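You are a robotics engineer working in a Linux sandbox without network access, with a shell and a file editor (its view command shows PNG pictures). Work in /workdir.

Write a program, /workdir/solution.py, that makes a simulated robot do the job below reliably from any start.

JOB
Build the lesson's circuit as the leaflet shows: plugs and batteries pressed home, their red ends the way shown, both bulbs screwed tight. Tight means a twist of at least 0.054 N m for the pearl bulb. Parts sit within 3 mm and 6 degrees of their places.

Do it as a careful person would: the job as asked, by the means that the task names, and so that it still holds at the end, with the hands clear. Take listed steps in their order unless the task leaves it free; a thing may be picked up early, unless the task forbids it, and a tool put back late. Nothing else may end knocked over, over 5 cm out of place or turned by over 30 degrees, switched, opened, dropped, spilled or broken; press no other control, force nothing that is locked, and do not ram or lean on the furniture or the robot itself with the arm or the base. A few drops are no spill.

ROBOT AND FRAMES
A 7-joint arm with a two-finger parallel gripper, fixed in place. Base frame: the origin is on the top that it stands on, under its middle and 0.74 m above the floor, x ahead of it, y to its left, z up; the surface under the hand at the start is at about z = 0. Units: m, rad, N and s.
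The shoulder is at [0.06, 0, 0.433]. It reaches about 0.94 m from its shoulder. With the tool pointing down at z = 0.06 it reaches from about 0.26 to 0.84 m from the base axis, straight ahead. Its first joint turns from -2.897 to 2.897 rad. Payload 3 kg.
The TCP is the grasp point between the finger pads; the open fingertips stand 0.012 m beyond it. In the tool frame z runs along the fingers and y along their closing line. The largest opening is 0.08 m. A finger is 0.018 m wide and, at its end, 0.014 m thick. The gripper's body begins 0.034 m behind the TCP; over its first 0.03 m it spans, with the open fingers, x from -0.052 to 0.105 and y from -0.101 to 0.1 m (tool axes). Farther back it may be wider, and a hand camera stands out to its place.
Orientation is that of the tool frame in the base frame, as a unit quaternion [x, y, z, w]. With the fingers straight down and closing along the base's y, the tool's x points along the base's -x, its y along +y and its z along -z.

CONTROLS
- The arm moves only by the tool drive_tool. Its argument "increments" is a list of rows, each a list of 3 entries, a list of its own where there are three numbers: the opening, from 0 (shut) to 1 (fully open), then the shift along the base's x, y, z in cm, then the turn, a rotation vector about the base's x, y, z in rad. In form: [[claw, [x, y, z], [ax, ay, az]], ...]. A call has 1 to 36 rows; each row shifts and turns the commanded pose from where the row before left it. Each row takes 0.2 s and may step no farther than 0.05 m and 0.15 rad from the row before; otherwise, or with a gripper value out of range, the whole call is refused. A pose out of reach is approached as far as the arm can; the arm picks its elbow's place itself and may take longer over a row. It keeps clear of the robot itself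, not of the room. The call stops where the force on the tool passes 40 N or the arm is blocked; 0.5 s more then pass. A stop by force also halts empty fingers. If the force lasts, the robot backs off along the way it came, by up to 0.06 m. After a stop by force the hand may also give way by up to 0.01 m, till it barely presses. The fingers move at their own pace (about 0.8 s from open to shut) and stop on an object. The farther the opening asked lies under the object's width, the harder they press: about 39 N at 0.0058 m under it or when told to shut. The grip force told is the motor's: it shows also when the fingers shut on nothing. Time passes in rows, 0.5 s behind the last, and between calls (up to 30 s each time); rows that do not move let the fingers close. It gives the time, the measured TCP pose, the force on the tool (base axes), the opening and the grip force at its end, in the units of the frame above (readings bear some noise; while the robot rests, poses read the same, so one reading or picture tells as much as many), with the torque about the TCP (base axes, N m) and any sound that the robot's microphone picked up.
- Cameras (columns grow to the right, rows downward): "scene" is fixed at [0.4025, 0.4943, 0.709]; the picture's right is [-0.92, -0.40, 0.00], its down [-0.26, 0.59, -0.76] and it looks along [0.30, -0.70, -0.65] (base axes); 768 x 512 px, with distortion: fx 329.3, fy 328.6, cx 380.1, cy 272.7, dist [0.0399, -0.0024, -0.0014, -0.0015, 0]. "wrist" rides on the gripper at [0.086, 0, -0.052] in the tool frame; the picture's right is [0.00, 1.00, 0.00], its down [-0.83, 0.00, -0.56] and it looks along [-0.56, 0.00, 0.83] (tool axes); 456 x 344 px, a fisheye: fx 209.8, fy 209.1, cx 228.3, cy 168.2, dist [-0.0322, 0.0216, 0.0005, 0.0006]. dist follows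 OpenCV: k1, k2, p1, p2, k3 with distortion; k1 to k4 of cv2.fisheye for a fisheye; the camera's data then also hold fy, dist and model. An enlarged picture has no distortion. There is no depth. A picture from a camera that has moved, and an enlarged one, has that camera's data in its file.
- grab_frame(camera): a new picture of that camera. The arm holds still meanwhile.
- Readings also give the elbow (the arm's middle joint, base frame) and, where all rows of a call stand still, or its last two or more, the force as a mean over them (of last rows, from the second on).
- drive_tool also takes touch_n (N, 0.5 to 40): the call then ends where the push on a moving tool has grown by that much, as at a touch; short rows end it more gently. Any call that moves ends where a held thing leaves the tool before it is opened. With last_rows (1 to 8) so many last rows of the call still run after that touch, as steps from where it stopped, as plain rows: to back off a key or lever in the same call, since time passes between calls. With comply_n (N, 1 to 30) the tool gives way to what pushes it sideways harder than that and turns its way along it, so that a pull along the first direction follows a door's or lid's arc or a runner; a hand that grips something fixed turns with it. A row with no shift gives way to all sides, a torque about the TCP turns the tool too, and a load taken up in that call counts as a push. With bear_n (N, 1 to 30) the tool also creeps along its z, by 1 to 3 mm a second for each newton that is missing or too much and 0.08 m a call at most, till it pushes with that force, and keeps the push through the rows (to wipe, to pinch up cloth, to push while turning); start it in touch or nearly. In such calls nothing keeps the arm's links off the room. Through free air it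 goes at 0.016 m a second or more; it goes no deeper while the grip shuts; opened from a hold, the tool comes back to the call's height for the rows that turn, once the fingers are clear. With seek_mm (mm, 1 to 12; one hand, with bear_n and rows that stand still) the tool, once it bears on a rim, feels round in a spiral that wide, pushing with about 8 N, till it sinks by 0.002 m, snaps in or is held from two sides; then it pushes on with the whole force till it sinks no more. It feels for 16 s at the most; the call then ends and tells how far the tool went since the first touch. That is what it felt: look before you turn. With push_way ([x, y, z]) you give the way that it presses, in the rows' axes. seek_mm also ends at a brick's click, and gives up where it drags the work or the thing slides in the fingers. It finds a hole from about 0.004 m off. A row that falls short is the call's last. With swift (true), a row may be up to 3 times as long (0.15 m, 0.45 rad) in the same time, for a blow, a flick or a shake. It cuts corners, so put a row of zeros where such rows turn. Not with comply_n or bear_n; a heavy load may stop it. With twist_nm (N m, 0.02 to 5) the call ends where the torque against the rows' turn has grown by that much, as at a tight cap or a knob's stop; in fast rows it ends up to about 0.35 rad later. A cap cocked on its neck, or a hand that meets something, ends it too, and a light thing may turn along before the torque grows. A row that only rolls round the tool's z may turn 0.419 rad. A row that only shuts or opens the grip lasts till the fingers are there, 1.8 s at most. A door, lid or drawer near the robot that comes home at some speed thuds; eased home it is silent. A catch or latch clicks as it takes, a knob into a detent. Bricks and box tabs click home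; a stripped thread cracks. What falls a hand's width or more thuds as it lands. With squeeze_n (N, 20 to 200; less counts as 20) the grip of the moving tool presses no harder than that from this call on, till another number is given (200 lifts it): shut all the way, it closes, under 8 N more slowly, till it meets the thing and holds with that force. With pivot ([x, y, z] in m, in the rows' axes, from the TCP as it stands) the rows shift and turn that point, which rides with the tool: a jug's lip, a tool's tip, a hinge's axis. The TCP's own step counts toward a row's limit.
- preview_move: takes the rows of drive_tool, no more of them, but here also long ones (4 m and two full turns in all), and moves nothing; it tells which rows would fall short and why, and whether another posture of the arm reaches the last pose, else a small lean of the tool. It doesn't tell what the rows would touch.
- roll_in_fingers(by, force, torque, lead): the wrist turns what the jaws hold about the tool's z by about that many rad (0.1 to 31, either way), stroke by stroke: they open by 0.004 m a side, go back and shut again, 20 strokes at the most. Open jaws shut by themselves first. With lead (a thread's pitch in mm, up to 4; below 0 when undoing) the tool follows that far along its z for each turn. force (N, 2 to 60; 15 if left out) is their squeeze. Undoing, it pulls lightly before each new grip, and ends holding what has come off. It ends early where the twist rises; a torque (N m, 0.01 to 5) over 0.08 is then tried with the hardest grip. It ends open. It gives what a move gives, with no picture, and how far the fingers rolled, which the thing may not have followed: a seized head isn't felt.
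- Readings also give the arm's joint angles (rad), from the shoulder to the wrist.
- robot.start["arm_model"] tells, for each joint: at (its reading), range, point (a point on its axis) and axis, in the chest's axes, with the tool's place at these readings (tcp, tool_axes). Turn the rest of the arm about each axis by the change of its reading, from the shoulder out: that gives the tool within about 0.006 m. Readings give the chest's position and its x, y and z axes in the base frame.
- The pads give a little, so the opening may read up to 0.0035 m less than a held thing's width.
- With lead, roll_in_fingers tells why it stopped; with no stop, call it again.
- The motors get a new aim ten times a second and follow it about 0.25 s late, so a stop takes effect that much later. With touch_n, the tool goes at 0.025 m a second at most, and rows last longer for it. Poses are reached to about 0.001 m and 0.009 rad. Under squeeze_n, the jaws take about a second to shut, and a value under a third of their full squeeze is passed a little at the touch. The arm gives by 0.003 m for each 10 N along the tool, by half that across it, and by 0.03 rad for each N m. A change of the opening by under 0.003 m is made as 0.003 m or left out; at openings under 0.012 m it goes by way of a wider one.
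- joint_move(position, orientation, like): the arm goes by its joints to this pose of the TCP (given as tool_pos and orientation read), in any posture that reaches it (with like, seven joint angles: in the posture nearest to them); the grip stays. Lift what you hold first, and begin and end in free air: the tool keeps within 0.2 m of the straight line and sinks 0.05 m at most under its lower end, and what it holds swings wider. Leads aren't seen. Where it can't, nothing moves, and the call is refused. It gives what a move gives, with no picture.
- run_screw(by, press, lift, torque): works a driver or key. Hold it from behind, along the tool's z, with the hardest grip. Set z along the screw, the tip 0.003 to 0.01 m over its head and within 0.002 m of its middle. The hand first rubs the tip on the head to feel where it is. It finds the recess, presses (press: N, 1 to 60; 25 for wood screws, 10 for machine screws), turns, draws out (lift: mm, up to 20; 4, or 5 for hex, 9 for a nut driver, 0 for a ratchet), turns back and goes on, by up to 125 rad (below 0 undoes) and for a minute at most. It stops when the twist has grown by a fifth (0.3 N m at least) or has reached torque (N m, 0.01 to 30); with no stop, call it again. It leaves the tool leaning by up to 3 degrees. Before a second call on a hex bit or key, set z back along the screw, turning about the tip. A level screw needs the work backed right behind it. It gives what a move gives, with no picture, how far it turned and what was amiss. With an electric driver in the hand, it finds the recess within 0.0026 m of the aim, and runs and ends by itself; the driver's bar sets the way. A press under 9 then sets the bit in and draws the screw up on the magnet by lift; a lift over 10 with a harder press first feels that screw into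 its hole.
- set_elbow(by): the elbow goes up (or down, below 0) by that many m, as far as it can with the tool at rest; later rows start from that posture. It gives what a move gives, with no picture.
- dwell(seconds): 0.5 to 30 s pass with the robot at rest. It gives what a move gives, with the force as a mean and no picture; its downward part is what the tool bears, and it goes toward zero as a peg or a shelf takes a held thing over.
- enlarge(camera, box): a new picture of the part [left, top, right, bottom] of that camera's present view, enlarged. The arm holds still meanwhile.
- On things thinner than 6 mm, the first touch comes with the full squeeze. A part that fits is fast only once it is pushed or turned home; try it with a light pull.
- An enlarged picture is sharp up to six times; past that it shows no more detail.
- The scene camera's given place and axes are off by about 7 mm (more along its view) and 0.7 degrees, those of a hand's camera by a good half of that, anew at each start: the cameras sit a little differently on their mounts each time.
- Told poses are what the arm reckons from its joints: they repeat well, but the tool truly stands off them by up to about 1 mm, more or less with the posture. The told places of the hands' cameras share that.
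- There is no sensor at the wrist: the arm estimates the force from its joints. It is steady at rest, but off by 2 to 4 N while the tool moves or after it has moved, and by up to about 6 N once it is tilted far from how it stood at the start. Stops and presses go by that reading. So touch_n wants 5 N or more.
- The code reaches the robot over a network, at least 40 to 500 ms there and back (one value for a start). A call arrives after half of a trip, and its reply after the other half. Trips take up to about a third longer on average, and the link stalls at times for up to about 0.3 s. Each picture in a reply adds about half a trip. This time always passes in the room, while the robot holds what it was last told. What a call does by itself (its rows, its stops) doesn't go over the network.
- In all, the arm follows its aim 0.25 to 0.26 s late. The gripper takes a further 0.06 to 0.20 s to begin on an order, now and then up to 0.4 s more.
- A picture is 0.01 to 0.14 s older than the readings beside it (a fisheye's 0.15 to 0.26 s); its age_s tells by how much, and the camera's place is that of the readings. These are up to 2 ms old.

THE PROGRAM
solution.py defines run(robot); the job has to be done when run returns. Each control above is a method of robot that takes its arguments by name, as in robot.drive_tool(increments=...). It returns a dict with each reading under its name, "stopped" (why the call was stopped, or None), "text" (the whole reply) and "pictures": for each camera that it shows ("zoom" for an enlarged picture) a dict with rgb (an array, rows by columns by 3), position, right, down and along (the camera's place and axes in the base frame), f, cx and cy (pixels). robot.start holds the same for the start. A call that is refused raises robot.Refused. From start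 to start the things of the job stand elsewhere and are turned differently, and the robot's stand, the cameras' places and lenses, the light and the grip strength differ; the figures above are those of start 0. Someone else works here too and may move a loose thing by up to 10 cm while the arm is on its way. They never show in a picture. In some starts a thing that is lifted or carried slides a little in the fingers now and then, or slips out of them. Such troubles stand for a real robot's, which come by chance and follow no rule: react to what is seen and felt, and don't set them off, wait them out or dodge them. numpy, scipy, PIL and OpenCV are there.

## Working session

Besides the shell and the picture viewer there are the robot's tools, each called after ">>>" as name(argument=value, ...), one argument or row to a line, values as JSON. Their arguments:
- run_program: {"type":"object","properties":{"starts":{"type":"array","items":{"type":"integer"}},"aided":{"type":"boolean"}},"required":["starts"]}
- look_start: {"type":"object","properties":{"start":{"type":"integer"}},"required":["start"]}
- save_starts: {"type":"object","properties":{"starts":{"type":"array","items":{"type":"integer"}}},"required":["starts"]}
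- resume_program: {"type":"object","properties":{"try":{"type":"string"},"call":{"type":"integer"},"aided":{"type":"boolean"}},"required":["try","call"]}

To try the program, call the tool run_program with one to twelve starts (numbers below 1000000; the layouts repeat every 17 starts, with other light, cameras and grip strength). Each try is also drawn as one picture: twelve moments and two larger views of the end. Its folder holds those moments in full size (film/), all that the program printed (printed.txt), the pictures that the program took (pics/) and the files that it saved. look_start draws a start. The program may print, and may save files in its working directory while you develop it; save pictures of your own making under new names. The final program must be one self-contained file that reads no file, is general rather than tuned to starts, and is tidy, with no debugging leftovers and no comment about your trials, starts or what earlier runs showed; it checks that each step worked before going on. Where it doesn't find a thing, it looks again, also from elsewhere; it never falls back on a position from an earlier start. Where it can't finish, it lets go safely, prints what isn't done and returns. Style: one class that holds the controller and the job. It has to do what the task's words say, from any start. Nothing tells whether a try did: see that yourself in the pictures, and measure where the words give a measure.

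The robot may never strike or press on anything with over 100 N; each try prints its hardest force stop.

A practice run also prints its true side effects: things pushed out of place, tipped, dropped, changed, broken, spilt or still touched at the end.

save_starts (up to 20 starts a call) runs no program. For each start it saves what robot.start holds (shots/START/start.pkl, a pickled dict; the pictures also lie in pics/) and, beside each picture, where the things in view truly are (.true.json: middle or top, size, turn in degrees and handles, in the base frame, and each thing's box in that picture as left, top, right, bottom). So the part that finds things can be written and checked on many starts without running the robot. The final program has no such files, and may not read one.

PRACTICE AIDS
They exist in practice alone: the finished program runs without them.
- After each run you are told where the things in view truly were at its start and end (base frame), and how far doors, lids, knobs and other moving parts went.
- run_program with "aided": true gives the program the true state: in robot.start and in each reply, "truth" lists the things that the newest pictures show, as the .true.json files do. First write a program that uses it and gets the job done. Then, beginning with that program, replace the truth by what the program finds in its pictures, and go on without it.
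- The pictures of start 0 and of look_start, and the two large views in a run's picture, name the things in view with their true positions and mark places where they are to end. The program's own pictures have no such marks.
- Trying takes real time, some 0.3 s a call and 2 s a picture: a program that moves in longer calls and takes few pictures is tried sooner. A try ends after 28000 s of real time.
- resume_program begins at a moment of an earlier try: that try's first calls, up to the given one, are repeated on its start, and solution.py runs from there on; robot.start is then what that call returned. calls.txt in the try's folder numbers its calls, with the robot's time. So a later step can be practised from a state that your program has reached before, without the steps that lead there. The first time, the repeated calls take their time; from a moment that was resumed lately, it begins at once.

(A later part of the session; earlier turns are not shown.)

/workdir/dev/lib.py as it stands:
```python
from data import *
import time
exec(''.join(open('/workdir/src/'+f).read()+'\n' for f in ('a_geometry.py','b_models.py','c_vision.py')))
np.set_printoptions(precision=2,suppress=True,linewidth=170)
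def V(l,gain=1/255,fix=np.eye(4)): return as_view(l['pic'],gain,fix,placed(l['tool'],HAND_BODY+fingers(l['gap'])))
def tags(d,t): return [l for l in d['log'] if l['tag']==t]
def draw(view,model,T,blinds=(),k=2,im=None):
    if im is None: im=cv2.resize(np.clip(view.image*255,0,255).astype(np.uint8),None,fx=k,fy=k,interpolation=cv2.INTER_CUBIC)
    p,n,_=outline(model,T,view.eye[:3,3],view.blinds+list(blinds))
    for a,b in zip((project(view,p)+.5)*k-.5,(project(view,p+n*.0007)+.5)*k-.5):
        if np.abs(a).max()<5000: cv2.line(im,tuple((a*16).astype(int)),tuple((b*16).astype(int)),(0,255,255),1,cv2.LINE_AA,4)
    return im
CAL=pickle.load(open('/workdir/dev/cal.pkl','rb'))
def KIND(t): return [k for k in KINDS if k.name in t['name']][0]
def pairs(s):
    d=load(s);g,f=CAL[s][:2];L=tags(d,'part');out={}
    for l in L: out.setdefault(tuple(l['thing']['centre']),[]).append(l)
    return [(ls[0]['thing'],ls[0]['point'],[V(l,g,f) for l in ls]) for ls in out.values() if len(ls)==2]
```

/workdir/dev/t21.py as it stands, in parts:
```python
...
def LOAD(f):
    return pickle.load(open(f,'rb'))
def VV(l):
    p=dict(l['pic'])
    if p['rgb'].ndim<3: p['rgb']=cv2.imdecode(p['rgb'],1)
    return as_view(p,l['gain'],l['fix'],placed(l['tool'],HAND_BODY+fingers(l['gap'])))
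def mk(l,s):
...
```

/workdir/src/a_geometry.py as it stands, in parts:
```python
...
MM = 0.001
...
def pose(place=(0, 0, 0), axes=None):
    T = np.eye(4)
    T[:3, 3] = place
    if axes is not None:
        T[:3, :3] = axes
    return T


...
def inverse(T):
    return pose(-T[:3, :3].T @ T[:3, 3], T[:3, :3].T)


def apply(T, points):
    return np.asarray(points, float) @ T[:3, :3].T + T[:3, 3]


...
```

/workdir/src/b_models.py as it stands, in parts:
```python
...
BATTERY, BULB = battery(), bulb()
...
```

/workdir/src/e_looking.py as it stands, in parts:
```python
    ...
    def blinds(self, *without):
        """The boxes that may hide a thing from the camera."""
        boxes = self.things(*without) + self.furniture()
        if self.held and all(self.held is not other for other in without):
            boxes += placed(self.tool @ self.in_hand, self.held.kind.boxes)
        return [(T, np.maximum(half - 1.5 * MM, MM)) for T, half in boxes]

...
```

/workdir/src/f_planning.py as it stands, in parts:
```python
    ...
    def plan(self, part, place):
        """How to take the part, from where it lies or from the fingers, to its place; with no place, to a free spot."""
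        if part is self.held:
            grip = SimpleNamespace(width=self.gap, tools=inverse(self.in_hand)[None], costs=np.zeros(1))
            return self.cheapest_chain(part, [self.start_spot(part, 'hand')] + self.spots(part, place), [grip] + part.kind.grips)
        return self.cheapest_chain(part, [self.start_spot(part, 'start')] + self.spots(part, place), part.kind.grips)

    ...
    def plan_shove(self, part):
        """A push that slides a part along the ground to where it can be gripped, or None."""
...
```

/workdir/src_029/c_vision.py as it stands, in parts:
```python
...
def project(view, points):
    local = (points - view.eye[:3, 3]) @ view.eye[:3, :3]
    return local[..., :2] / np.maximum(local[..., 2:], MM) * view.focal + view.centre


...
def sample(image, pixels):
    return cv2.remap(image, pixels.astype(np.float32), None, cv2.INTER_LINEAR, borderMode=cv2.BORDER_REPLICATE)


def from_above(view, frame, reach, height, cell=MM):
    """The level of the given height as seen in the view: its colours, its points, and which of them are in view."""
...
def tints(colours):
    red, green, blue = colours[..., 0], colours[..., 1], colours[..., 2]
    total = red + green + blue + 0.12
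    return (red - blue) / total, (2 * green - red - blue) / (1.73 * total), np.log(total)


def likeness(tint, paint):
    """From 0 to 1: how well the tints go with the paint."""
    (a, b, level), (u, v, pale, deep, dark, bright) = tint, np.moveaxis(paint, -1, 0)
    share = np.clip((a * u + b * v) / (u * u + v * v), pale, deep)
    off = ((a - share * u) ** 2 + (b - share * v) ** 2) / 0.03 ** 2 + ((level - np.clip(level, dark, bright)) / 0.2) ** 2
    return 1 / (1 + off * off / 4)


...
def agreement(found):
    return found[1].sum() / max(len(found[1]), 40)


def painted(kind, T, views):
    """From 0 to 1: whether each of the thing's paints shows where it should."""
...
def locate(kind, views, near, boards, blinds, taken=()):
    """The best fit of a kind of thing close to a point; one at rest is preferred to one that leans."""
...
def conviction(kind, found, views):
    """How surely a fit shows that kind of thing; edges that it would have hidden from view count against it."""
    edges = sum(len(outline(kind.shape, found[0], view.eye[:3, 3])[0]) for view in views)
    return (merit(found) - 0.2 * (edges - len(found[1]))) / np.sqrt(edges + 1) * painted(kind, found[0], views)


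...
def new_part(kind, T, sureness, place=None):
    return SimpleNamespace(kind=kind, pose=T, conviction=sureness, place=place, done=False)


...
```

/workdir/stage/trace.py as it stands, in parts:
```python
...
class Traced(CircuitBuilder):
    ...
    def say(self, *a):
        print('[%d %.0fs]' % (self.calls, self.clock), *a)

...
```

View /workdir/runs/030_start48/film.png

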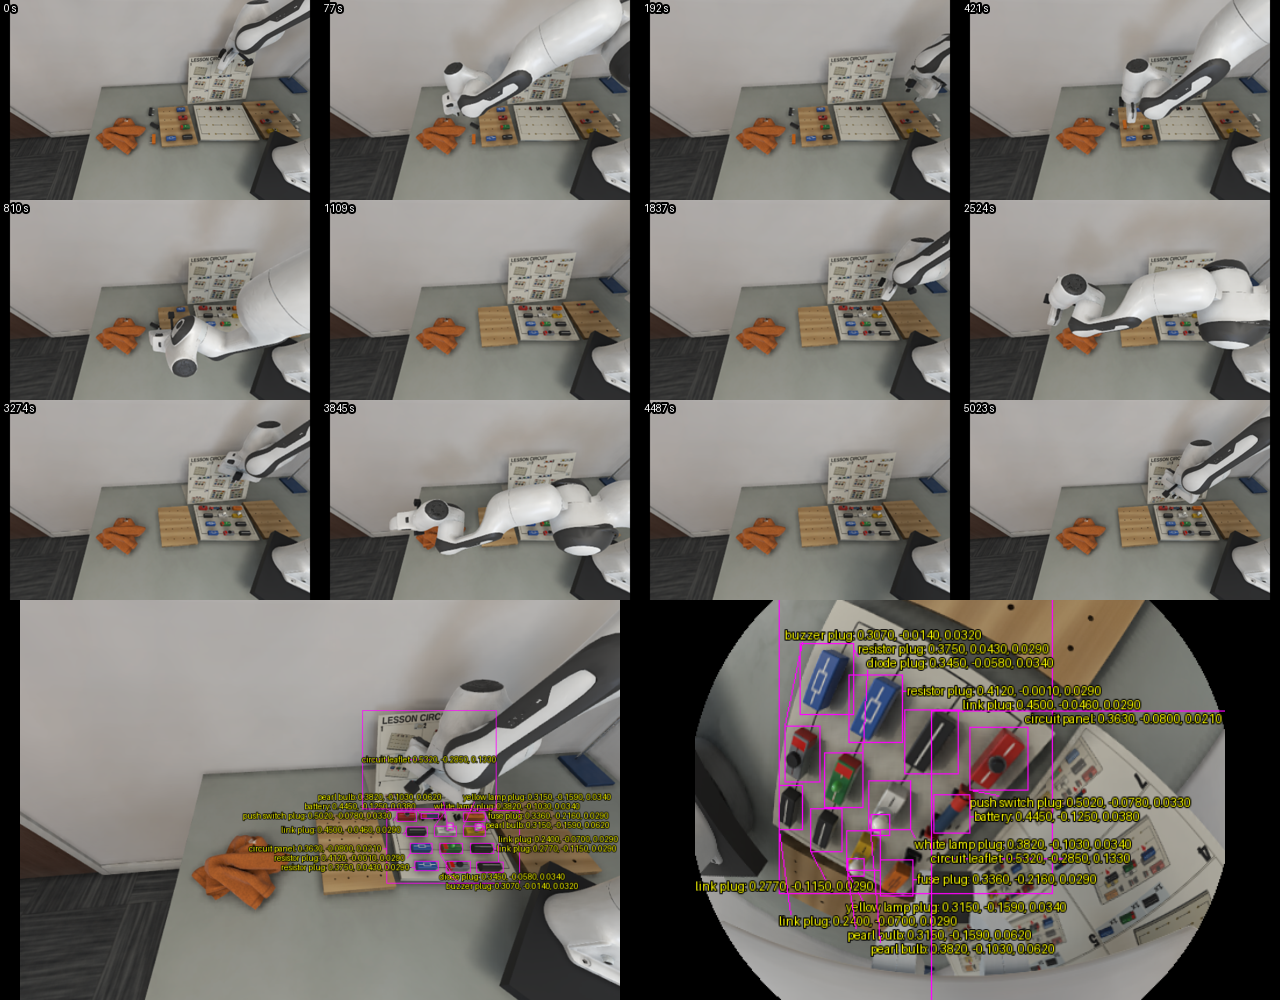

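```bash
cd /workdir/dev; cat logs.py | head -30; python logs.py 30 48 781 788 791 815 818 847 850 910; ls ../runs/030_start48 ../runs/030_start48/film; grep -c inspect ../runs/030_start48/trace.txt; grep "chart\|battery" ../runs/030_start48/trace.txt | tail -n +12 | cut -c1-150 | tr '\n' ';' | cut -c1-2500
```

```text
from lib import *
import sys
def LOAD(run,s):
    L=pickle.load(open(f'/workdir/runs/{run:03d}_start{s}/log.pkl','rb'))
    for l in L: l['pic']['rgb']=cv2.imdecode(l['pic']['rgb'],1)
    return L
def VV(l): return V(l,l['gain'],l['fix'])
KN={k.name:k for k in KINDS}
def show(l,k=1,kind=None):
    v=VV(l); im=cv2.resize(np.clip(v.image*255,0,255).astype(np.uint8),None,fx=k,fy=k,interpolation=cv2.INTER_CUBIC)
    if 'fit' in l:
        T=l['fit']
        if l['by']=='sight_held': m=KN[l['held']].shape
        elif l['by']=='sight_board':
            i=np.argmin([np.linalg.norm(b[:3,3]-T[:3,3]) for b in l['boards']]); m=PANEL.shape if i==0 else RACKS[i-1].shape
        else: m=KN[min(l['parts'],key=lambda p:np.linalg.norm(p[1][:3,3]-T[:3,3]))[0]].shape
        im=draw(v,m,T,k=k,im=im)
    cv2.putText(im,'%d %s'%(l['n'],l['by']),(5,22),0,0.7,(255,0,255),2)
    return im
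if __name__=='__main__':
    L=LOAD(int(sys.argv[1]),int(sys.argv[2])); ns=[int(a) for a in sys.argv[3:]]
    ls=[min(L,key=lambda l:abs(l['n']-n)) for n in ns]
    sheet([show(l) for l in ls],'a.png',min(len(ls),3),520 if len(ls)>2 else None)
../runs/030_start48:
calls.txt
film
film.png
log.pkl
pics
printed.txt
solution.py
trace.txt

../runs/030_start48/film:
00_0s.png
01_77s.png
02_192s.png
03_421s.png
04_810s.png
05_1109s.png
06_1837s.png
07_2524s.png
08_3274s.png
09_3845s.png
10_4487s.png
11_5023s.png
171
[850 1668s] chart [ 360. -220.];[910 1794s] chart [  0. -50.];[969 1930s] chart [  -0. -250.];[1028 2060s] chart [-340.   -0.];[1095 2205s] chart [-380.  200.];[1157 2345s] chart [-360. -220.];[1221 2496s] chart [-580.   -0.];[1313 2700s] chart [333.2  63.5];[1395 2892s] chart [340.   0.];[1472 3096s] chart [380. 200.];[1544 3280s] chart [580.   0.];[1615 3468s] chart [ 360. -220.];[1694 3682s] chart [  0. -50.];[1755 3868s] chart [  -0. -250.];[1812 4048s] chart [-340.   -0.];[1877 4268s] chart [-380.  200.];[1953 4512s] chart [-360. -220.];[2024 4758s] chart [-580.   -0.];[2081 4982s] chart [-340.   -0.];[2085 4990s] chart [340.   0.];[2088 4995s] chart [  0. -50.];Not done: the battery of step 6.;
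```

View /workdir/pics/a.png

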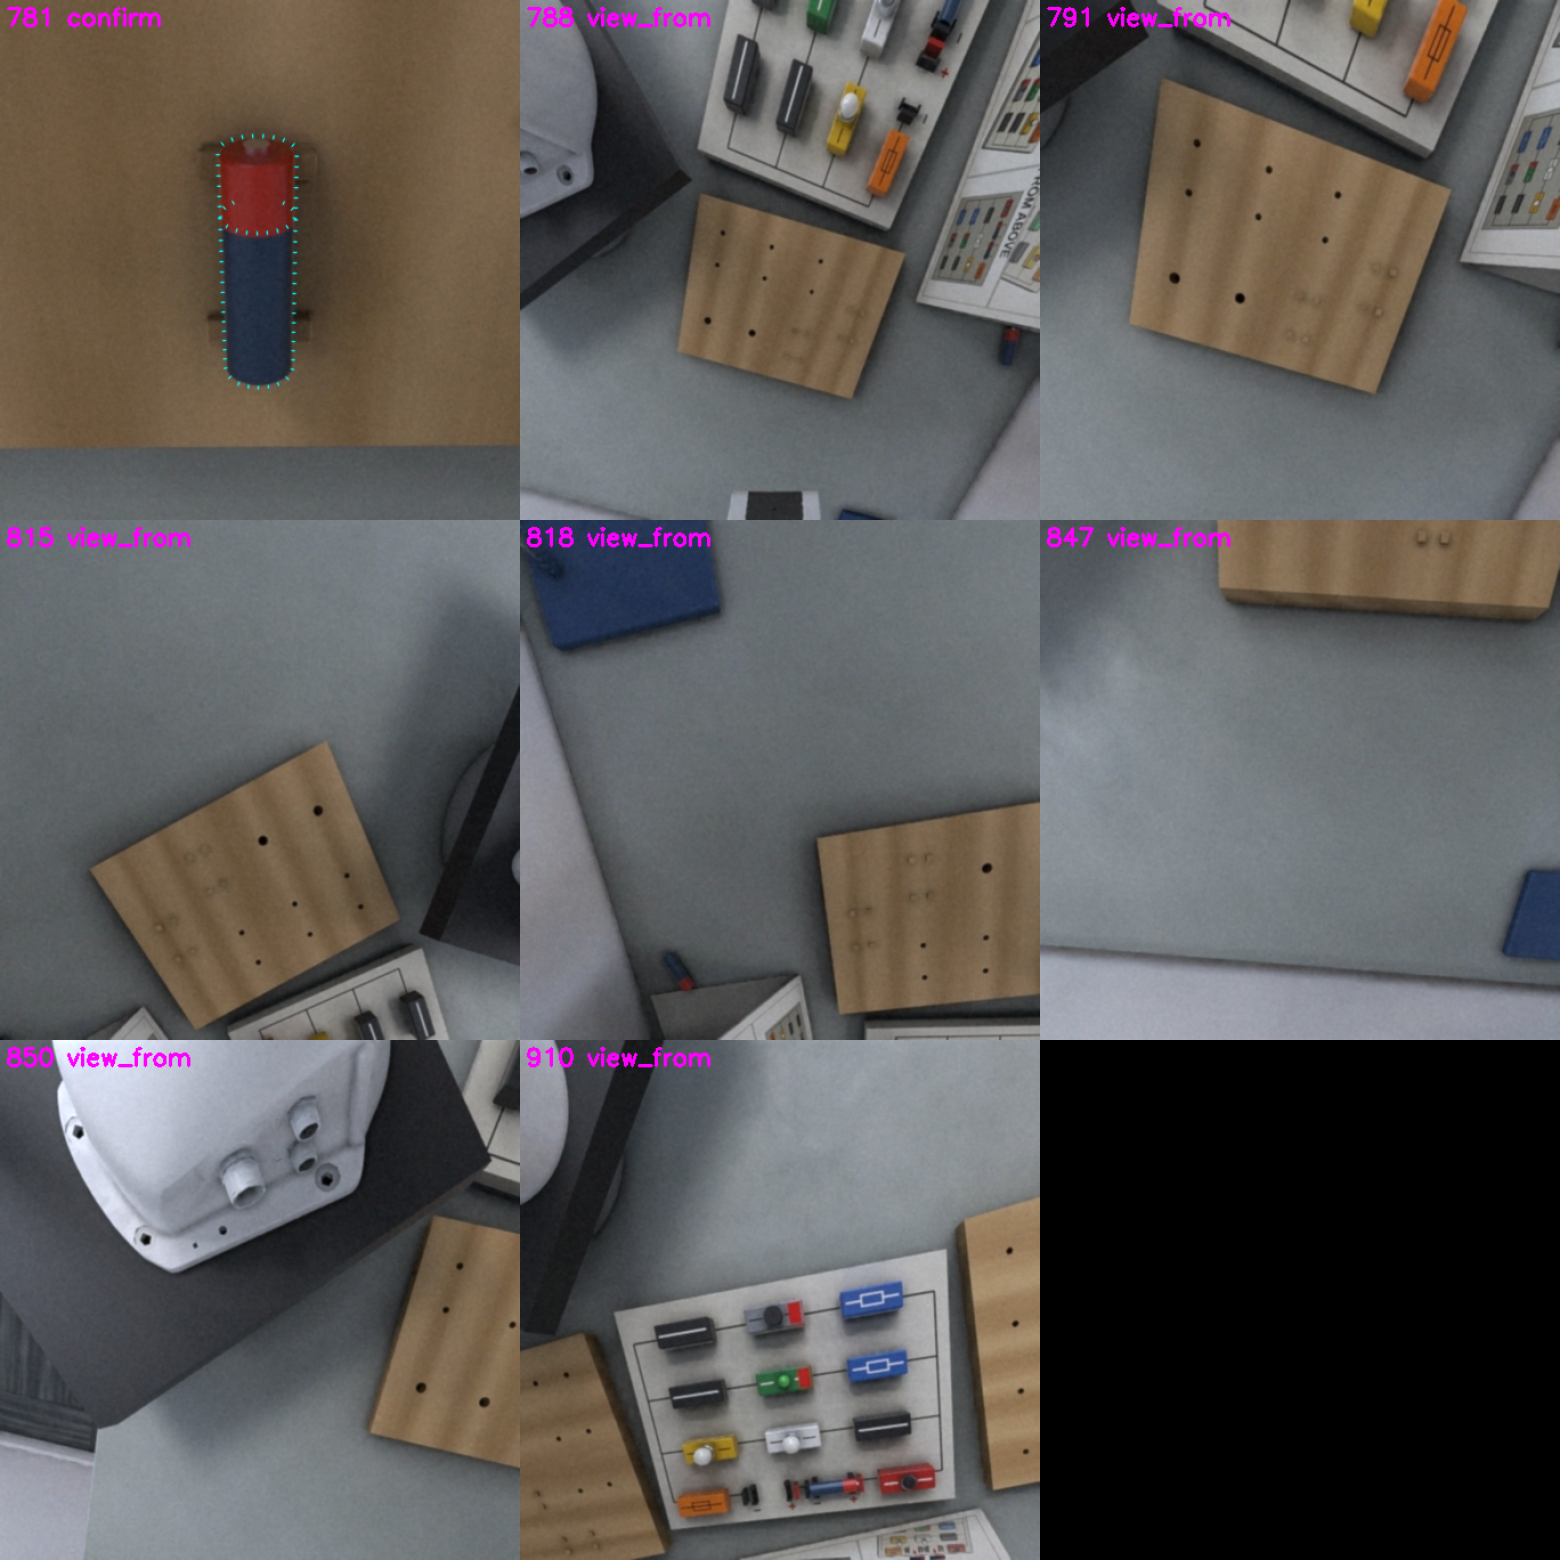

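```bash
cd /workdir/dev; python logs.py 30 48 821 825 837 840; grep "inspect \[2[2-7][0-9]\. *[23][0-9][0-9]\." ../runs/030_start48/trace.txt | cut -c1-150; sed -n '/^def identify/,/^def [a-z_]*(.*$/p' ../src/c_vision.py | head -70; grep -n "^def " ../src/c_vision.py
```

```text
[825 1613s] inspect [232. 326.] [] lead 0.96
[840 1645s] inspect [250. 328.] [] lead 0.51
[1872 4243s] inspect [268. 326.] [] lead 0.82
[1976 4589s] inspect [242. 310.] [] lead 0.74
def identify(views, near, boards, blinds, taken):
    """The part that lies close to a point, away from the places taken, or None."""
    around = [tints(from_above(view, pose(near), (0.035, 0.035), near[2])[0]) for view in views]
    slabs, parts = stacked([placed(board.pose, board.kind.boxes)[0] for board in boards]), []
    for kind in KINDS:
        if min((likeness(tint, kind.paint) > 0.5).sum() for tint in around) > 100:
            found = locate(kind, views, near, boards, blinds, taken)
            if (all(np.linalg.norm(found[0][:3, 3] - other) > 0.012 for other in taken)
                    and box_gaps([found[0]], kind.boxes[:1], slabs).min() > -4 * MM):
                parts.append(new_part(kind, found[0], conviction(kind, found, views)))
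    return max((part for part in parts if part.conviction > 1.3), key=lambda part: part.conviction, default=None)


def new_part(kind, T, sureness, place=None):
3:def lens_pixels(lens, points):
11:def camera_pose(picture):
16:def as_view(picture, gain, fix, blinds):
23:def project(view, points):
28:def on_level(view, pixels, height):
35:def inside(view, pixels, margin=3):
39:def sample(image, pixels):
43:def from_above(view, frame, reach, height, cell=MM):
52:def tints(colours):
58:def likeness(tint, paint):
66:def blobs(mask, smallest, largest):
74:def outline(model, T, eye, blinds=()):
94:def find_edges(view, model, T, reach, blinds):
117:def fit(model, T, views, reaches, slack, axes=np.eye(3), blinds=(), expected=None, calibrate=False):
150:def merit(found):
154:def agreement(found):
158:def painted(kind, T, views):
174:def spot_panel(view):
199:def edge_maps(view, tolerance):
214:def ground(points, boards):
223:def settled(kind, T, boards):
232:def guesses(kind, views, near, boards, taken):
263:def locate(kind, views, near, boards, blinds, taken=()):
281:def conviction(kind, found, views):
287:def identify(views, near, boards, blinds, taken):
300:def new_part(kind, T, sureness, place=None):
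304:def spot_racks(view, frame):
318:def spot_leaflet(view, panel):
337:def strangers(view, frame, reach, boards, blinds):
363:def likeliest(chart, things, slabs, tried):
```

View /workdir/pics/a.png

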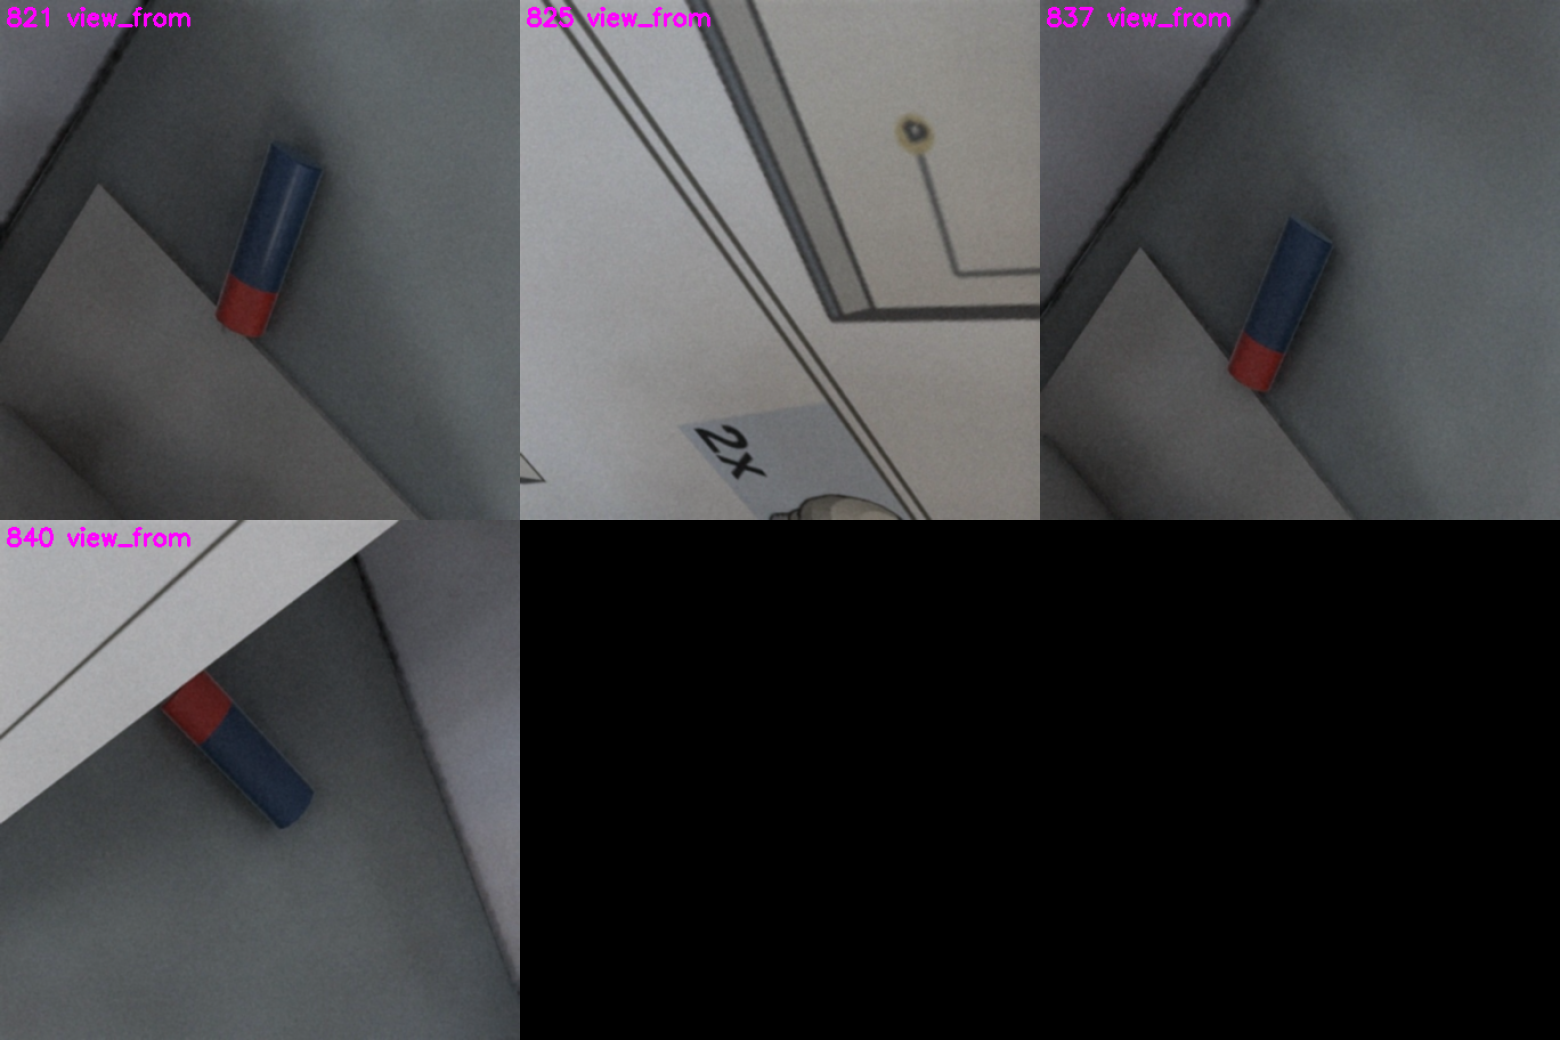

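```bash
cd /workdir/dev; export OMP_NUM_THREADS=1; sed -n 52,65p ../src/c_vision.py; sed -n 154,173p ../src/c_vision.py; sed -n 223,286p ../src/c_vision.py; cat > t48.py <<'E'
from t21 import *
L=LOAD('/workdir/runs/030_start48/log.pkl'); g={l['n']:l for l in L}
b=mk(g[840],48); b.gap=.08; b.panel.origin=L[12]['boards'][0]
pt=apply(b.panel.pose,(0.25,0.328,0.012))
if __name__=='__main__':
  print('leaflet',(inverse(b.panel.pose)@b.leaflet)[:3,3]*1000)
  for ns in ((837,840),(821,837)):
    views=[VV(g[n]) for n in ns]
    around=[tints(from_above(v,pose(pt),(.035,.035),pt[2])[0]) for v in views]
    print(ns,[(likeness(t,BATTERY.paint)>.5).sum() for t in around])
    f=locate(BATTERY,views,pt,b.boards,b.blinds(),[]); print((inverse(b.panel.pose)@f[0])[:3,[3,0]].T*1000,agreement(f),painted(BATTERY,f[0],views),conviction(BATTERY,f,views))
    for v in views: print(tints(sample(v.image,project(v,apply(f[0],[[.01,0,0],[-.018,0,0]])))))
  p=new_part(BATTERY,f[0],5); b.parts.append(p)
  for bold in (0,3):
    b.boldness=bold*MM; print(bold,say(b.plan(p,None)),b.plan_shove(p))
E
python t48.py
```

```text
def tints(colours):
    red, green, blue = colours[..., 0], colours[..., 1], colours[..., 2]
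    total = red + green + blue + 0.12
    return (red - blue) / total, (2 * green - red - blue) / (1.73 * total), np.log(total)


def likeness(tint, paint):
    """From 0 to 1: how well the tints go with the paint."""
    (a, b, level), (u, v, pale, deep, dark, bright) = tint, np.moveaxis(paint, -1, 0)
    share = np.clip((a * u + b * v) / (u * u + v * v), pale, deep)
    off = ((a - share * u) ** 2 + (b - share * v) ** 2) / 0.03 ** 2 + ((level - np.clip(level, dark, bright)) / 0.2) ** 2
    return 1 / (1 + off * off / 4)


def agreement(found):
    return found[1].sum() / max(len(found[1]), 40)


def painted(kind, T, views):
    """From 0 to 1: whether each of the thing's paints shows where it should."""
    shares = []
    for solid in kind.rough.solids:
        middle = solid.points.mean(0)
        points = apply(T, middle + np.array([0.3, 0.55, 0.8])[:, None, None] * (solid.points - middle))
        shares.append(max(likeness(tints(sample(view.image, project(view, points))), solid.paint).mean() for view in views))
    return min(1.0, min(shares) / 0.2)


LOOSE = (0.02, 0.02, 0.02, 0.5, 0.5, 0.5)
RESTING = (0.02, 0.02, 0.7 * MM, 0.004, 0.004, 0.5)


# ---------------------------------------------------------------- finding things

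def settled(kind, T, boards):
    """The nearest pose in which the thing rests on what is under it."""
    def tip(rest):
        return np.arccos(np.clip(T[2, :3] @ rest[0], -1, 1)) - rest[1] * DEG
    rest = min(kind.rests, key=lambda rest: abs(tip(rest)))
    axes = turn(unit(np.cross(T[:3, :3] @ rest[0], Z)), tip(rest)) @ T[:3, :3]
    return pose((*T[:2, 3], ground(T[:3, 3], boards) + rest[2] * MM), axes)


def guesses(kind, views, near, boards, taken):
    """The likeliest rough poses of a kind of thing close to a point: those at rest, and any."""
    steps = np.arange(-24, 25, 3) * MM
    places = np.array(list(itertools.product(near[0] + steps, near[1] + steps, np.array([0, 10, 19, -9]) * MM)))
    lifts = places[:, 2].copy()
    places[:, 2] = ground(places, boards) + kind.rests[0][2] * MM + lifts
    free = np.all([places[:, 2] > 5 * MM] + [np.linalg.norm(places - other, axis=1) > 0.013 for other in taken], 0)
    places, lifts = places[free], lifts[free]
    scores = np.zeros((len(kind.attitudes), len(places)))
    paints = np.array([solid.paint for solid in kind.rough.solids])
    for view in views:
        eye, down = view.eye[:3, 3], np.array([0, len(view.image)])
        depth, depths = (near - eye) @ view.eye[:3, 2], (places - eye) @ view.eye[:3, 2]
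        edges, tint = edge_maps(view, 1.5 * MM * view.focal / depth), tints(view.image)
        colours = np.vstack([cv2.blur(likeness(tint, paint), (5, 5)) for paint in paints])
        middles, scales = project(view, places)[:, None], (depth / depths)[:, None, None]
        for k, attitude in enumerate(kind.attitudes):
            points, normals, within = outline(kind.rough, pose(near, attitude), eye)
            pixels = project(view, points)
            outward = project(view, points + 2.5 * MM * normals) - pixels
            at = middles + (pixels - project(view, near)) * scales
            direction = np.round(np.arctan2(outward[:, 1], outward[:, 0]) / (np.pi / 8))[:, None] % 8 * down
            layer = np.abs(within[:, None] - paints).sum(2).argmin(1)[:, None] * down
            score = (sample(edges, at + direction) + 0.6 * sample(colours, at + (layer - outward))
                     - 0.3 * sample(colours, at + (layer + outward)))
            scores[k] += (score * inside(view, at)).mean(1)
    level = np.array([np.allclose(settled(kind, pose(axes=R), [])[:3, :3], R, atol=0.01) for R in kind.attitudes])
    return [[pose(places[table[k].argmax()], kind.attitudes[k]) for k in np.argsort(-table.max(1))[:4]]
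            for table in (scores * level[:, None] * (lifts == 0), scores)]


def locate(kind, views, near, boards, blinds, taken=()):
    """The best fit of a kind of thing close to a point; one at rest is preferred to one that leans."""
    def refine(model, T, reaches, resting):
        start = settled(kind, T, boards) if resting else T
        return fit(model, start, views, reaches, RESTING if resting else LOOSE, blinds=blinds)

    best = []
    for resting, starts in zip((True, False), guesses(kind, views, near, boards, taken)):
        rough = sorted((refine(kind.rough, T, (3, 2, 1.5, 1), resting) for T in starts), key=merit)
        starts = [T @ twin for T, _ in rough[-1:] for twin in kind.twins] + [T for T, _ in best]
        best.append(max((refine(kind.shape, T, (2, 1.2, 0.8, 0.5), resting) for T in starts), key=merit))
    lying, leaning = best
    off = difference(leaning[0], settled(kind, leaning[0], boards))
    if abs(off[2]) < 5 * MM and np.linalg.norm(off[3:]) < 7 * DEG:
        return max(lying, refine(kind.shape, leaning[0], (2, 1.2, 0.8, 0.5), True), key=merit)
    return leaning if merit(leaning) > merit(lying) + 0.12 * abs(merit(lying)) + 4 else lying


def conviction(kind, found, views):
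    """How surely a fit shows that kind of thing; edges that it would have hidden from view count against it."""
    edges = sum(len(outline(kind.shape, found[0], view.eye[:3, 3])[0]) for view in views)
    return (merit(found) - 0.2 * (edges - len(found[1]))) / np.sqrt(edges + 1) * painted(kind, found[0], views)


leaflet [ 16.51 168.73  -0.  ]
(837, 840) [np.int64(587), np.int64(551)]
[[235.54 341.42   7.2 ]
 [916.6  399.8   -0.04]] 0.824167564966314 1.0 0.6714893224477131Traceback (most recent call last):
  File "/workdir/dev/t48.py", line 12, in <module>
    for v in views: print(tints(sample(v.image,project(v,apply(f[0],[[.01,0,0],[-.018,0,0]])))))
                                ~~~~~~^^^^^^^^^^^^^^^^^^^^^^^^^^^^^^^^^^^^^^^^^^^^^^^^^^^^^^^^
  File "<string>", line 528, in sample
cv2.error: OpenCV(4.12.0) /io/opencv/modules/imgproc/src/imgwarp.cpp:1821: error: (-215:Assertion failed) ((map1.type() == CV_32FC2 || map1.type() == CV_16SC2) && map2.empty()) || (map1.type() == CV_32FC1 && map2.type() == CV_32FC1) in function 'remap'
```

```bash
cd /workdir/runs; for s in 34 41 52; do echo "== $s"; grep -B7 -A9 "Trying again" 030_start$s/trace.txt | cut -c1-150; done; echo == 50; grep -A40 "PICK battery" 030_start50/trace.txt | cut -c1-150 | grep -v "standing [^b]\|held agree\|confirm"; echo == 61;  grep -B6 -A7 "Trying again" 030_start61/trace.txt | cut -c1-150
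```

```text
== 34
[318 584s]    held agree 0.80 gap 53.1 change [-0.1  0.4 -0.   3.3  0.  -1.9]
[318 584s] PUT patch v0 at [628.5 125.8  42.7] arm 0.1
[322 598s]    lower left 0.7 F [ 0.1 -0.7  2.6]
[330 609s] inspect [-329.9   30.3] [('resistor', [627.3, 124.6, 32.9], [0.0, 1.0, 0.0], 4.3)] lead 0.00
[330 609s] PICK resistor w54 ^44 at [632.1 129.3  39.6] arm 0.1 
[334 624s]    confirm agree 0.79 n 109 moved [-0.2 -0.3 -0.   2.3 -3.1  1.5]
[336 629s]    lower left 0.3 F [-1.6 -1.6  1.2]
Trying again: the resistor was not caught.
[342 638s]    refind False agree 0.78 [-0.5 -0.3  0.1 -0.   0.  -0.3]
[345 640s] chart [-327.8   30.6]
[352 650s] inspect [-267.8   36.6] [('resistor', [586.8, 81.9, 32.7], [-0.0, 1.0, 0.0], 6.9)] lead 1.42
[352 650s] PICK resistor w54 ^49 at [590.5  91.2  41. ] arm 0.2 
[357 668s]    confirm agree 0.85 n 111 moved [-0.3 -0.3 -0.   0.1  0.7 -2. ]
[360 674s]    lower left -0.6 F [ 0.  -3.7  2. ]
[364 679s]    held agree 0.88 gap 53.1 change [-0.4  0.   0.  -0.6  2.   1.8]
[364 679s] PUT entry v39 at [406.7   7.7  52.8] arm 0.8
[370 690s]    held agree 0.88 gap 53.1 change [-0.1 -1.  -0.3  0.7  0.1 -2.1]
== 41
[235 474s]       drive_tool z 55.7 F [-1.4 -1.6  1.2] gap 21.2 stopped in row 4: the force on the tool changed by as much as was aske []   
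[235 474s]    lower left 2.6 F [-1.4 -1.6  1.2]
[242 480s]       drive_tool z 46.1 F [-1.7 -2.7 11.3] gap 21.2 None []  snap 
[243 481s]    push True steps 7 peak 15 above home -0.1
[245 485s] PICK fuse w20 v12 at [487.8 460.5  27. ] arm 2.4 slide
[251 498s]    confirm agree 0.88 n 104 moved [ 0.2  0.1  0.   1.7  0.3 -1.7]
[253 502s]    lower left 0.4 F [ 0.2  0.9 -1.2]
Trying again: the fuse was not caught.
[259 510s] chart [-240.7  179. ]
[269 526s] inspect [-250.7  239. ] [('fuse', [555.2, 455.7, 10.7], [0.0, 1.0, 0.0], 6.8)] lead 1.36
[269 526s] PICK fuse w20 v11 at [544.1 475.1  27. ] arm 0.6 
[277 547s]    confirm agree 0.81 n 108 moved [-0.2  0.  -0.   1.5  1.3 -2.3]
[279 552s]    lower left 0.3 F [ 0.  -1.7  0.4]
[283 556s]    held agree 0.76 gap 19.2 change [-0.   0.1  0.5 -1.2  2.1 -1.1]
[283 556s] PUT patch v12 at [227.7 410.8  51. ] arm 0.3
[288 571s]    lower left 0.4 F [-0.4  0.4  2.3]
[297 583s] inspect [-225.1  -89.8] [('fuse', [227.7, 432.8, 32.6], [-0.0, -1.0, 0.0], 6.6)] lead 0.00
== 52
[611 938s]    board agree 0.99 n 62 moved [-0.1  0.1 -0.   0.1 -0.1 -0.9]
[613 940s]    lower left 2.1 F [-1.2  0.4  5. ]
[615 944s] PRESS link
[615 944s]    fastening v5 w54 grip cost 1.7 arm 1.0
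[621 953s]    confirm agree 0.88 n 127 moved [-0.3  0.2  1.8  0.7  3.  -0.5]
[624 957s]    lower left 0.0 F [-0.6 -0.4 -1. ]
[637 968s]    push False steps 11 peak 25 above home -2.1
Trying again: the link did not snap in.
[643 977s]    refind False agree 0.88 [ 0.2 -0.2  0.4 -0.5  0.3  0.9]
[649 984s]    standing link (array([ 0.3, -0.3,  4.4]), True) agree 0.88
[649 984s] PRESS link
[649 984s]    fastening ^0 w17 top cost 7.0 arm 1.4
[654 990s]    confirm agree 0.98 n 127 moved [ 0.4 -0.1 -0.1  0.6 -1.2 -1.2]
[656 994s]    lower left -0.3 F [-0.3 -1.2  0.5]
[661 998s]       drive_tool z 58.4 F [-1.  -0.8 12. ] gap 23.9 None []  snap 
[662 998s]    push True steps 5 peak 12 above home 0.2
[664 1001s] PICK bulb w17 v28 at [ 278.  -233.4   17.8] arm 0.9 
== 50
[828 1443s] PICK battery w14 ^0 at [350.3 -35.9  37.8] arm 0.8 
[834 1452s]    lower left 0.3 F [ 0.1 -0.4  0.7]
[838 1456s] PUT home v7 at [425.  323.2  45.1] arm 0.5
[843 1462s]    board agree 0.78 n 110 moved [-0.6  0.3 -0.3  0.5  0.1  1.6]
[845 1464s]       drive_tool z 56.1 F [-2.  -0.1 -0.3] gap 12.9 stopped in row 4: the force on the tool changed by as much as was aske []   
[845 1464s]    lower left 7.4 F [-2.  -0.1 -0.3]
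[846 1476s]       drive_tool z 45.9 F [-2.5 -0.6  0.4] gap 12.9 stopped in row 2: it sank and bears again, or is held from two sides;  [ 0.1  0.3 -8.1
[847 1476s]    push True steps 0 peak 0 above home 1.2
[849 1479s] PICK battery w14 ^1 at [413.6   9.4  37.7] arm 0.4 
[856 1490s]    lower left 0.2 F [-2.6  0.8  1.1]
[860 1494s] PUT home v8 at [422.5 254.9  45.2] arm 0.3
[865 1500s]    board agree 0.82 n 130 moved [-0.2  0.3 -0.2  0.4 -0.2  0.5]
[867 1503s]       drive_tool z 54.2 F [-2.3  0.3 -0.3] gap 12.9 stopped in row 5: the force on the tool changed by as much as was aske []   
[867 1503s]    lower left 5.3 F [-2.3  0.3 -0.3]
[868 1510s]       drive_tool z 47.0 F [-2.7 -0.5 -0.9] gap 12.9 stopped in row 2: it sank and bears again, or is held from two sides;  [-0.6 -0.1 -3.6
[870 1512s]       drive_tool z 46.4 F [-5.1 -2.2  8.4] gap 12.9 None []  snap 
[871 1512s]    push True steps 2 peak 8 above home 1.4
[880 1524s]    refind False agree 0.93 [-0.8 -0.1  0.2 -0.1  0.7  1.9]
[880 1524s]    standing buzzer (array([-0.7,  0.1,  0.7]), True) agree 0.75
[880 1524s]    standing bulb (array([-0.4,  0.2,  0.8]), True) agree 0.54
[880 1524s]    standing bulb (array([-0.2,  0.3,  0.6]), True) agree 0.67
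[880 1524s]    standing battery (array([-0.5, -0.9, -0. ]), True) agree 0.71
[880 1524s]    standing battery (array([-1.2,  0.6,  2.8]), True) agree 0.72
[886 1532s]    standing battery (array([-0.6, -0.8,  2.1]), True) agree 0.70
Trying again: the battery is not at home.
[889 1536s]    refind False agree 0.90 [-0.4 -0.1  0.6  0.2  0.2  1.3]
[896 1544s]    standing battery (array([-0.4, -0.5,  1.2]), True) agree 0.67
[896 1544s] PRESS battery
[896 1544s]    fastening v0 w0 top cost 4.2 arm 0.0
[902 1551s]    lower left 0.5 F [-1.4 -0.6  0.6]
[910 1557s]    push False steps 7 peak 29 above home -0.1
[921 1572s]    refind False agree 0.95 [-0.5 -0.2  0.1  0.4  0.5  1.1]
== 61
[706 1187s]       drive_tool z 45.5 F [-1.4  1.8 10. ] gap 53.0 None []  snap 
[707 1188s]    push True steps 6 peak 14 above home -0.1
[709 1191s] PICK link w54 ^0 at [161.3 526.2  20.3] arm 0.3 
[714 1214s]    confirm agree 0.49 n 111 moved [ 0.  -0.1 -0.  -3.1 -0.1 -3. ]
[716 1218s]       drive_tool z 34.2 F [ 1.1 -1.1  0.3] gap 60.9 stopped in row 4: the force on the tool changed by as much as was aske []   
[716 1218s]    lower left 13.9 F [ 1.1 -1.1  0.3]
Trying again: the link did not let the fingers past.
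[720 1223s] chart [-425.8 -146.9]
[729 1237s] inspect [-413.8 -146.9] [('link', [153.1, 526.2, 10.5], [-0.0, 1.0, 0.0], 5.7)] lead 1.53
[729 1237s] PICK link w54 ^0 at [153.1 526.2  20. ] arm 0.0 
[733 1263s]    confirm agree 0.93 n 145 moved [ 0.3  0.3 -0.1  2.8 -0.6  0.5]
[735 1267s]    lower left 0.1 F [-0.1 -0.4 -0.1]
[739 1272s]    held agree 0.92 gap 53.0 change [ 0.1  0.5 -0.4  0.2  0.3 -2.3]
[739 1272s] PUT patch ^0 at [200.7 443.6  43.4] arm 0.2
--
[1059 1806s]       drive_tool z 54.1 F [-1.2  1.  13.1] gap 53.0 None []  snap 
[1060 1806s]    push True steps 6 peak 16 above home 0.5
[1062 1810s] PICK link w54 ^0 at [290.  537.2  16.9] arm 0.2 
[1068 1830s]    confirm agree 0.55 n 111 moved [ 0.3 -0.2 -0.1  3.5 -0.  -0.3]
[1070 1834s]       drive_tool z 34.2 F [-0.2 -1.3  2.1] gap 60.9 stopped in row 3: the force on the tool changed by as much as was aske []   
[1070 1834s]    lower left 17.3 F [-0.2 -1.3  2.1]
Trying again: the link did not let the fingers past.
[1074 1839s] chart [-440.3  -18.2]
[1081 1848s] inspect [-412.3   -6.2] [('link', [296.9, 537.4, 16.6], [-0.47, -0.88, 0.07], 2.8)] lead 1.42
[1081 1848s] PICK link w20 ^8 at [298.2 536.7  26. ] arm 0.0 
[1085 1869s]    confirm agree 0.60 n 97 moved [-0.2 -0.5 -0.  -1.9  4.5 -5.5]
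[1087 1873s]    lower left 0.8 F [-0.5  0.8  2. ]
[1091 1877s]    held agree 0.71 gap 19.0 change [   2.8   -0.2    6.1    4.3 -373.2    0.1]
[1091 1877s] PUT patch ^1 at [248.5 443.1  50.2] arm 0.0
```

```bash
cd /workdir/runs; for p in "52 yellow" "55 white"; do set -- $p; echo "== $p"; grep -A9 "PICK $2 lamp" 030_start$1/trace.txt | cut -c1-140 | grep -v "confirm\|held agree" | tail -8; grep "standing $2\|standing bulb" 030_start$1/trace.txt | cut -c1-140; grep -A7 SCREW 030_start$1/trace.txt | grep roll_in | cut -c1-170; done; grep -h fastening 030*/trace.txt | awk '{print $5,$6}' | sort | uniq -c
```

```text
== 52 yellow
[335 536s] PICK yellow lamp w54 v0 at [220.8 -48.4  41.6] arm 2.5 
[342 547s]    lower left -0.1 F [ 0.2  0.7 -0.2]
[346 552s] PUT home ^0 at [358.4 109.4  45.3] arm 0.5
[353 562s]    board agree 0.82 n 212 moved [ 0.3 -0.  -0.4 -0.4 -0.6  0.3]
[355 565s]       drive_tool z 55.0 F [-0.2  0.9  0.3] gap 53.2 stopped in row 4: the force on the tool changed by as much as was aske []   
[355 565s]    lower left 2.6 F [-0.2  0.9  0.3]
[362 571s]       drive_tool z 45.3 F [-2.3 -0.1 16.9] gap 53.2 None []  snap 
[814 1421s]    standing yellow lamp (array([0.5, 0.2, 1.6]), True) agree 0.83
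[814 1421s]    standing bulb (array([ 0.4, -0.4,  1.5]), True) agree 0.80
[814 1421s]    standing bulb (array([0.5, 0.1, 2.4]), True) agree 0.90
[695 1132s]       roll_in_fingers z 71.9 F [-1.2 -2.  -0.1] gap 25.1 the twist at the wrist rose to the torque asked for []   15.167
[696 1143s]       roll_in_fingers z 71.8 F [ 0.1 -0.8 -0.6] gap 25.1 the twist at the wrist rose to the torque asked for []   0.035
[756 1337s]       roll_in_fingers z 71.9 F [-0.1 -1.1  0.4] gap 24.7 the twist at the wrist rose to the torque asked for []   15.865
[757 1349s]       roll_in_fingers z 71.7 F [-0.9 -1.1 -0.4] gap 24.7 the twist at the wrist rose to the torque asked for []   0.035
== 55 white
[346 686s] inspect [345.2 -60.9] [('white lamp', [251.0, -246.4, 32.9], [-0.0, -1.0, -0.0], 6.9)] lead 0.00
[346 686s] PICK white lamp w54 ^55 at [ 251.  -257.    40.3] arm 0.1 
[352 700s]    lower left -0.0 F [0.7 0.  2. ]
[356 706s] PUT entry v34 at [356.5  96.6  53.2] arm 0.3
[365 719s]    board agree 0.68 n 324 moved [-0.2  0.2 -0.3 -0.   0.  -0.4]
[367 724s]       drive_tool z 55.7 F [ 1.3  0.6 -0.1] gap 53.3 stopped in row 4: the force on the tool changed by as much as was aske []   
[367 724s]    lower left 1.7 F [ 1.3  0.6 -0.1]
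[369 727s] PRESS white lamp
[830 1631s]    standing white lamp (array([-0. , -0.5,  2. ]), True) agree 0.67
[830 1631s]    standing bulb (array([ 0.3, -0.3,  2.5]), True) agree 0.76
[830 1631s]    standing bulb (array([ 0.1, -0. ,  0.7]), True) agree 0.71
[733 1405s]       roll_in_fingers z 71.4 F [1.4 1.1 0. ] gap 25.0 the twist at the wrist rose to the torque asked for []   15.464
[734 1417s]       roll_in_fingers z 71.4 F [ 1.   0.5 -0.2] gap 25.0 the twist at the wrist rose to the torque asked for []   0.035
[773 1535s]       roll_in_fingers z 70.7 F [ 1.4 -0.2 -0.3] gap 24.7 the twist at the wrist rose to the torque asked for []   15.202
[774 1547s]       roll_in_fingers z 70.6 F [0.9 0.2 0.5] gap 24.7 the twist at the wrist rose to the torque asked for []   0.035
      1 w0 top
     35 w17 top
     27 w54 grip
```

```bash
cd /workdir; sed -n 358,368p runs/030_start52/calls.txt | cut -c1-200; grep -n -A8 "PRESS white lamp" runs/030_start55/trace.txt | cut -c1-140; cat > solution.py <<'E'
def run(robot):
    r = robot.grab_frame(camera='scene')
    for t in r['truth']:
        if 'plug' in t['name']: print(t['name'], t['centre'], t.get('tilt'))
E
```

```text
358 567.6 s drive_tool
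359 568.4 s drive_tool
360 569.2 s drive_tool
361 569.9 s drive_tool
362 570.7 s drive_tool
363 571.5 s drive_tool
364 572.5 s drive_tool
365 574.4 s drive_tool
366 579.8 s drive_tool
367 582.5 s joint_move
368 585.2 s joint_move
88:[369 727s] PRESS white lamp
89-[369 727s]    fastening ^0 w54 grip cost 1.1 arm 0.7
90-[375 738s]    confirm agree 0.87 n 132 moved [-0.  -0.6  0.8 -0.5 -1.5  0.4]
91-[378 744s]    lower left 0.3 F [ 1.1 -0.2  0.2]
92-[385 751s]       drive_tool z 46.9 F [-3.4  5.7 13. ] gap 53.3 None []  snap 
93-[386 752s]    push True steps 6 peak 18 above home 1.3
94-[388 756s] PICK yellow lamp w54 v0 at [ 222.6 -144.3   41.3] arm 1.4 
95-[392 761s]    confirm agree 0.72 n 132 moved [-0.2 -0.2  0.   0.5 -0.5 -1.6]
96-[394 766s]    lower left 0.6 F [2.  2.  1.2]
```

>>> resume_program(
  try="030_start52",
  call=368,
  aided=true,
)

```text
start 52: the program ran to its end; ended at 585 s after 1 calls; force stops 0; side effects: none; picture: runs/031_start52/film.png
truly, at the start (base frame, m): circuit panel middle [0.334, 0.199, 0.021], turned -93.0 degrees; push switch plug middle [0.35, 0.444, 0.029], turned -90.0 degrees; fuse plug middle [0.444, 0.606, 0.011], turned 143.0 degrees; link plug middle [0.202, 0.643, 0.011], turned -74.0 degrees; white lamp plug middle [0.348, -0.049, 0.03], turned -91.0 degrees; yellow lamp plug middle [0.221, -0.048, 0.03], turned -91.0 degrees; resistor plug middle [0.314, 0.635, 0.011], turned 23.0 degrees; diode plug middle [0.286, 0.444, 0.03], turned -90.0 degrees; link plug middle [0.35, 0.536, 0.025], turned -90.0 degrees; resistor plug middle [0.413, 0.444, 0.025], turned -90.0 degrees; buzzer plug middle [0.284, -0.049, 0.028], turned -91.0 degrees; link plug middle [0.413, 0.536, 0.025], turned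 -90.0 degrees; pearl bulb middle [0.284, -0.234, 0.007], turned -84.0 degrees; pearl bulb middle [0.381, -0.223, 0.007], turned 166.0 degrees; battery middle [0.347, -0.141, 0.029], turned -91.0 degrees; battery middle [0.411, -0.096, 0.029], turned -91.0 degrees
truly, at the end (base frame, m): circuit panel middle [0.334, 0.199, 0.021], turned -93.0 degrees; push switch plug middle [0.427, 0.303, 0.033], turned -93.0 degrees; fuse plug middle [0.415, 0.087, 0.029], turned 87.0 degrees; link plug middle [0.202, 0.643, 0.011], turned -74.0 degrees; white lamp plug middle [0.363, 0.197, 0.035], turned 87.0 degrees; yellow lamp plug middle [0.358, 0.11, 0.034], turned -93.0 degrees; resistor plug middle [0.314, 0.635, 0.011], turned 23.0 degrees; diode plug middle [0.286, 0.444, 0.03], turned -90.0 degrees; link plug middle [0.368, 0.286, 0.029], turned -93.0 degrees; resistor plug middle [0.413, 0.444, 0.025], turned -90.0 degrees; buzzer plug middle [0.284, -0.049, 0.028], turned -91.0 degrees; link plug middle [0.413, 0.536, 0.025], turned -90.0 degrees; pearl bulb middle [0.284, -0.234, 0.007], turned -84.0 degrees; pearl bulb middle [0.381, -0.223, 0.007], turned 166.0 degrees; battery middle [0.347, -0.141, 0.029], turned -91.0 degrees; battery middle [0.411, -0.096, 0.029], turned -91.0 degrees
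push switch plug [0.427, 0.303, 0.033] 0
fuse plug [0.415, 0.087, 0.029] 0
link plug [0.202, 0.643, 0.011] 90
white lamp plug [0.363, 0.197, 0.035] 0
yellow lamp plug [0.358, 0.11, 0.034] 0
resistor plug [0.314, 0.635, 0.011] 90
diode plug [0.286, 0.444, 0.03] 0
link plug [0.368, 0.286, 0.029] 0
resistor plug [0.413, 0.444, 0.025] 0
buzzer plug [0.284, -0.049, 0.028] 0
link plug [0.413, 0.536, 0.025] 0
```

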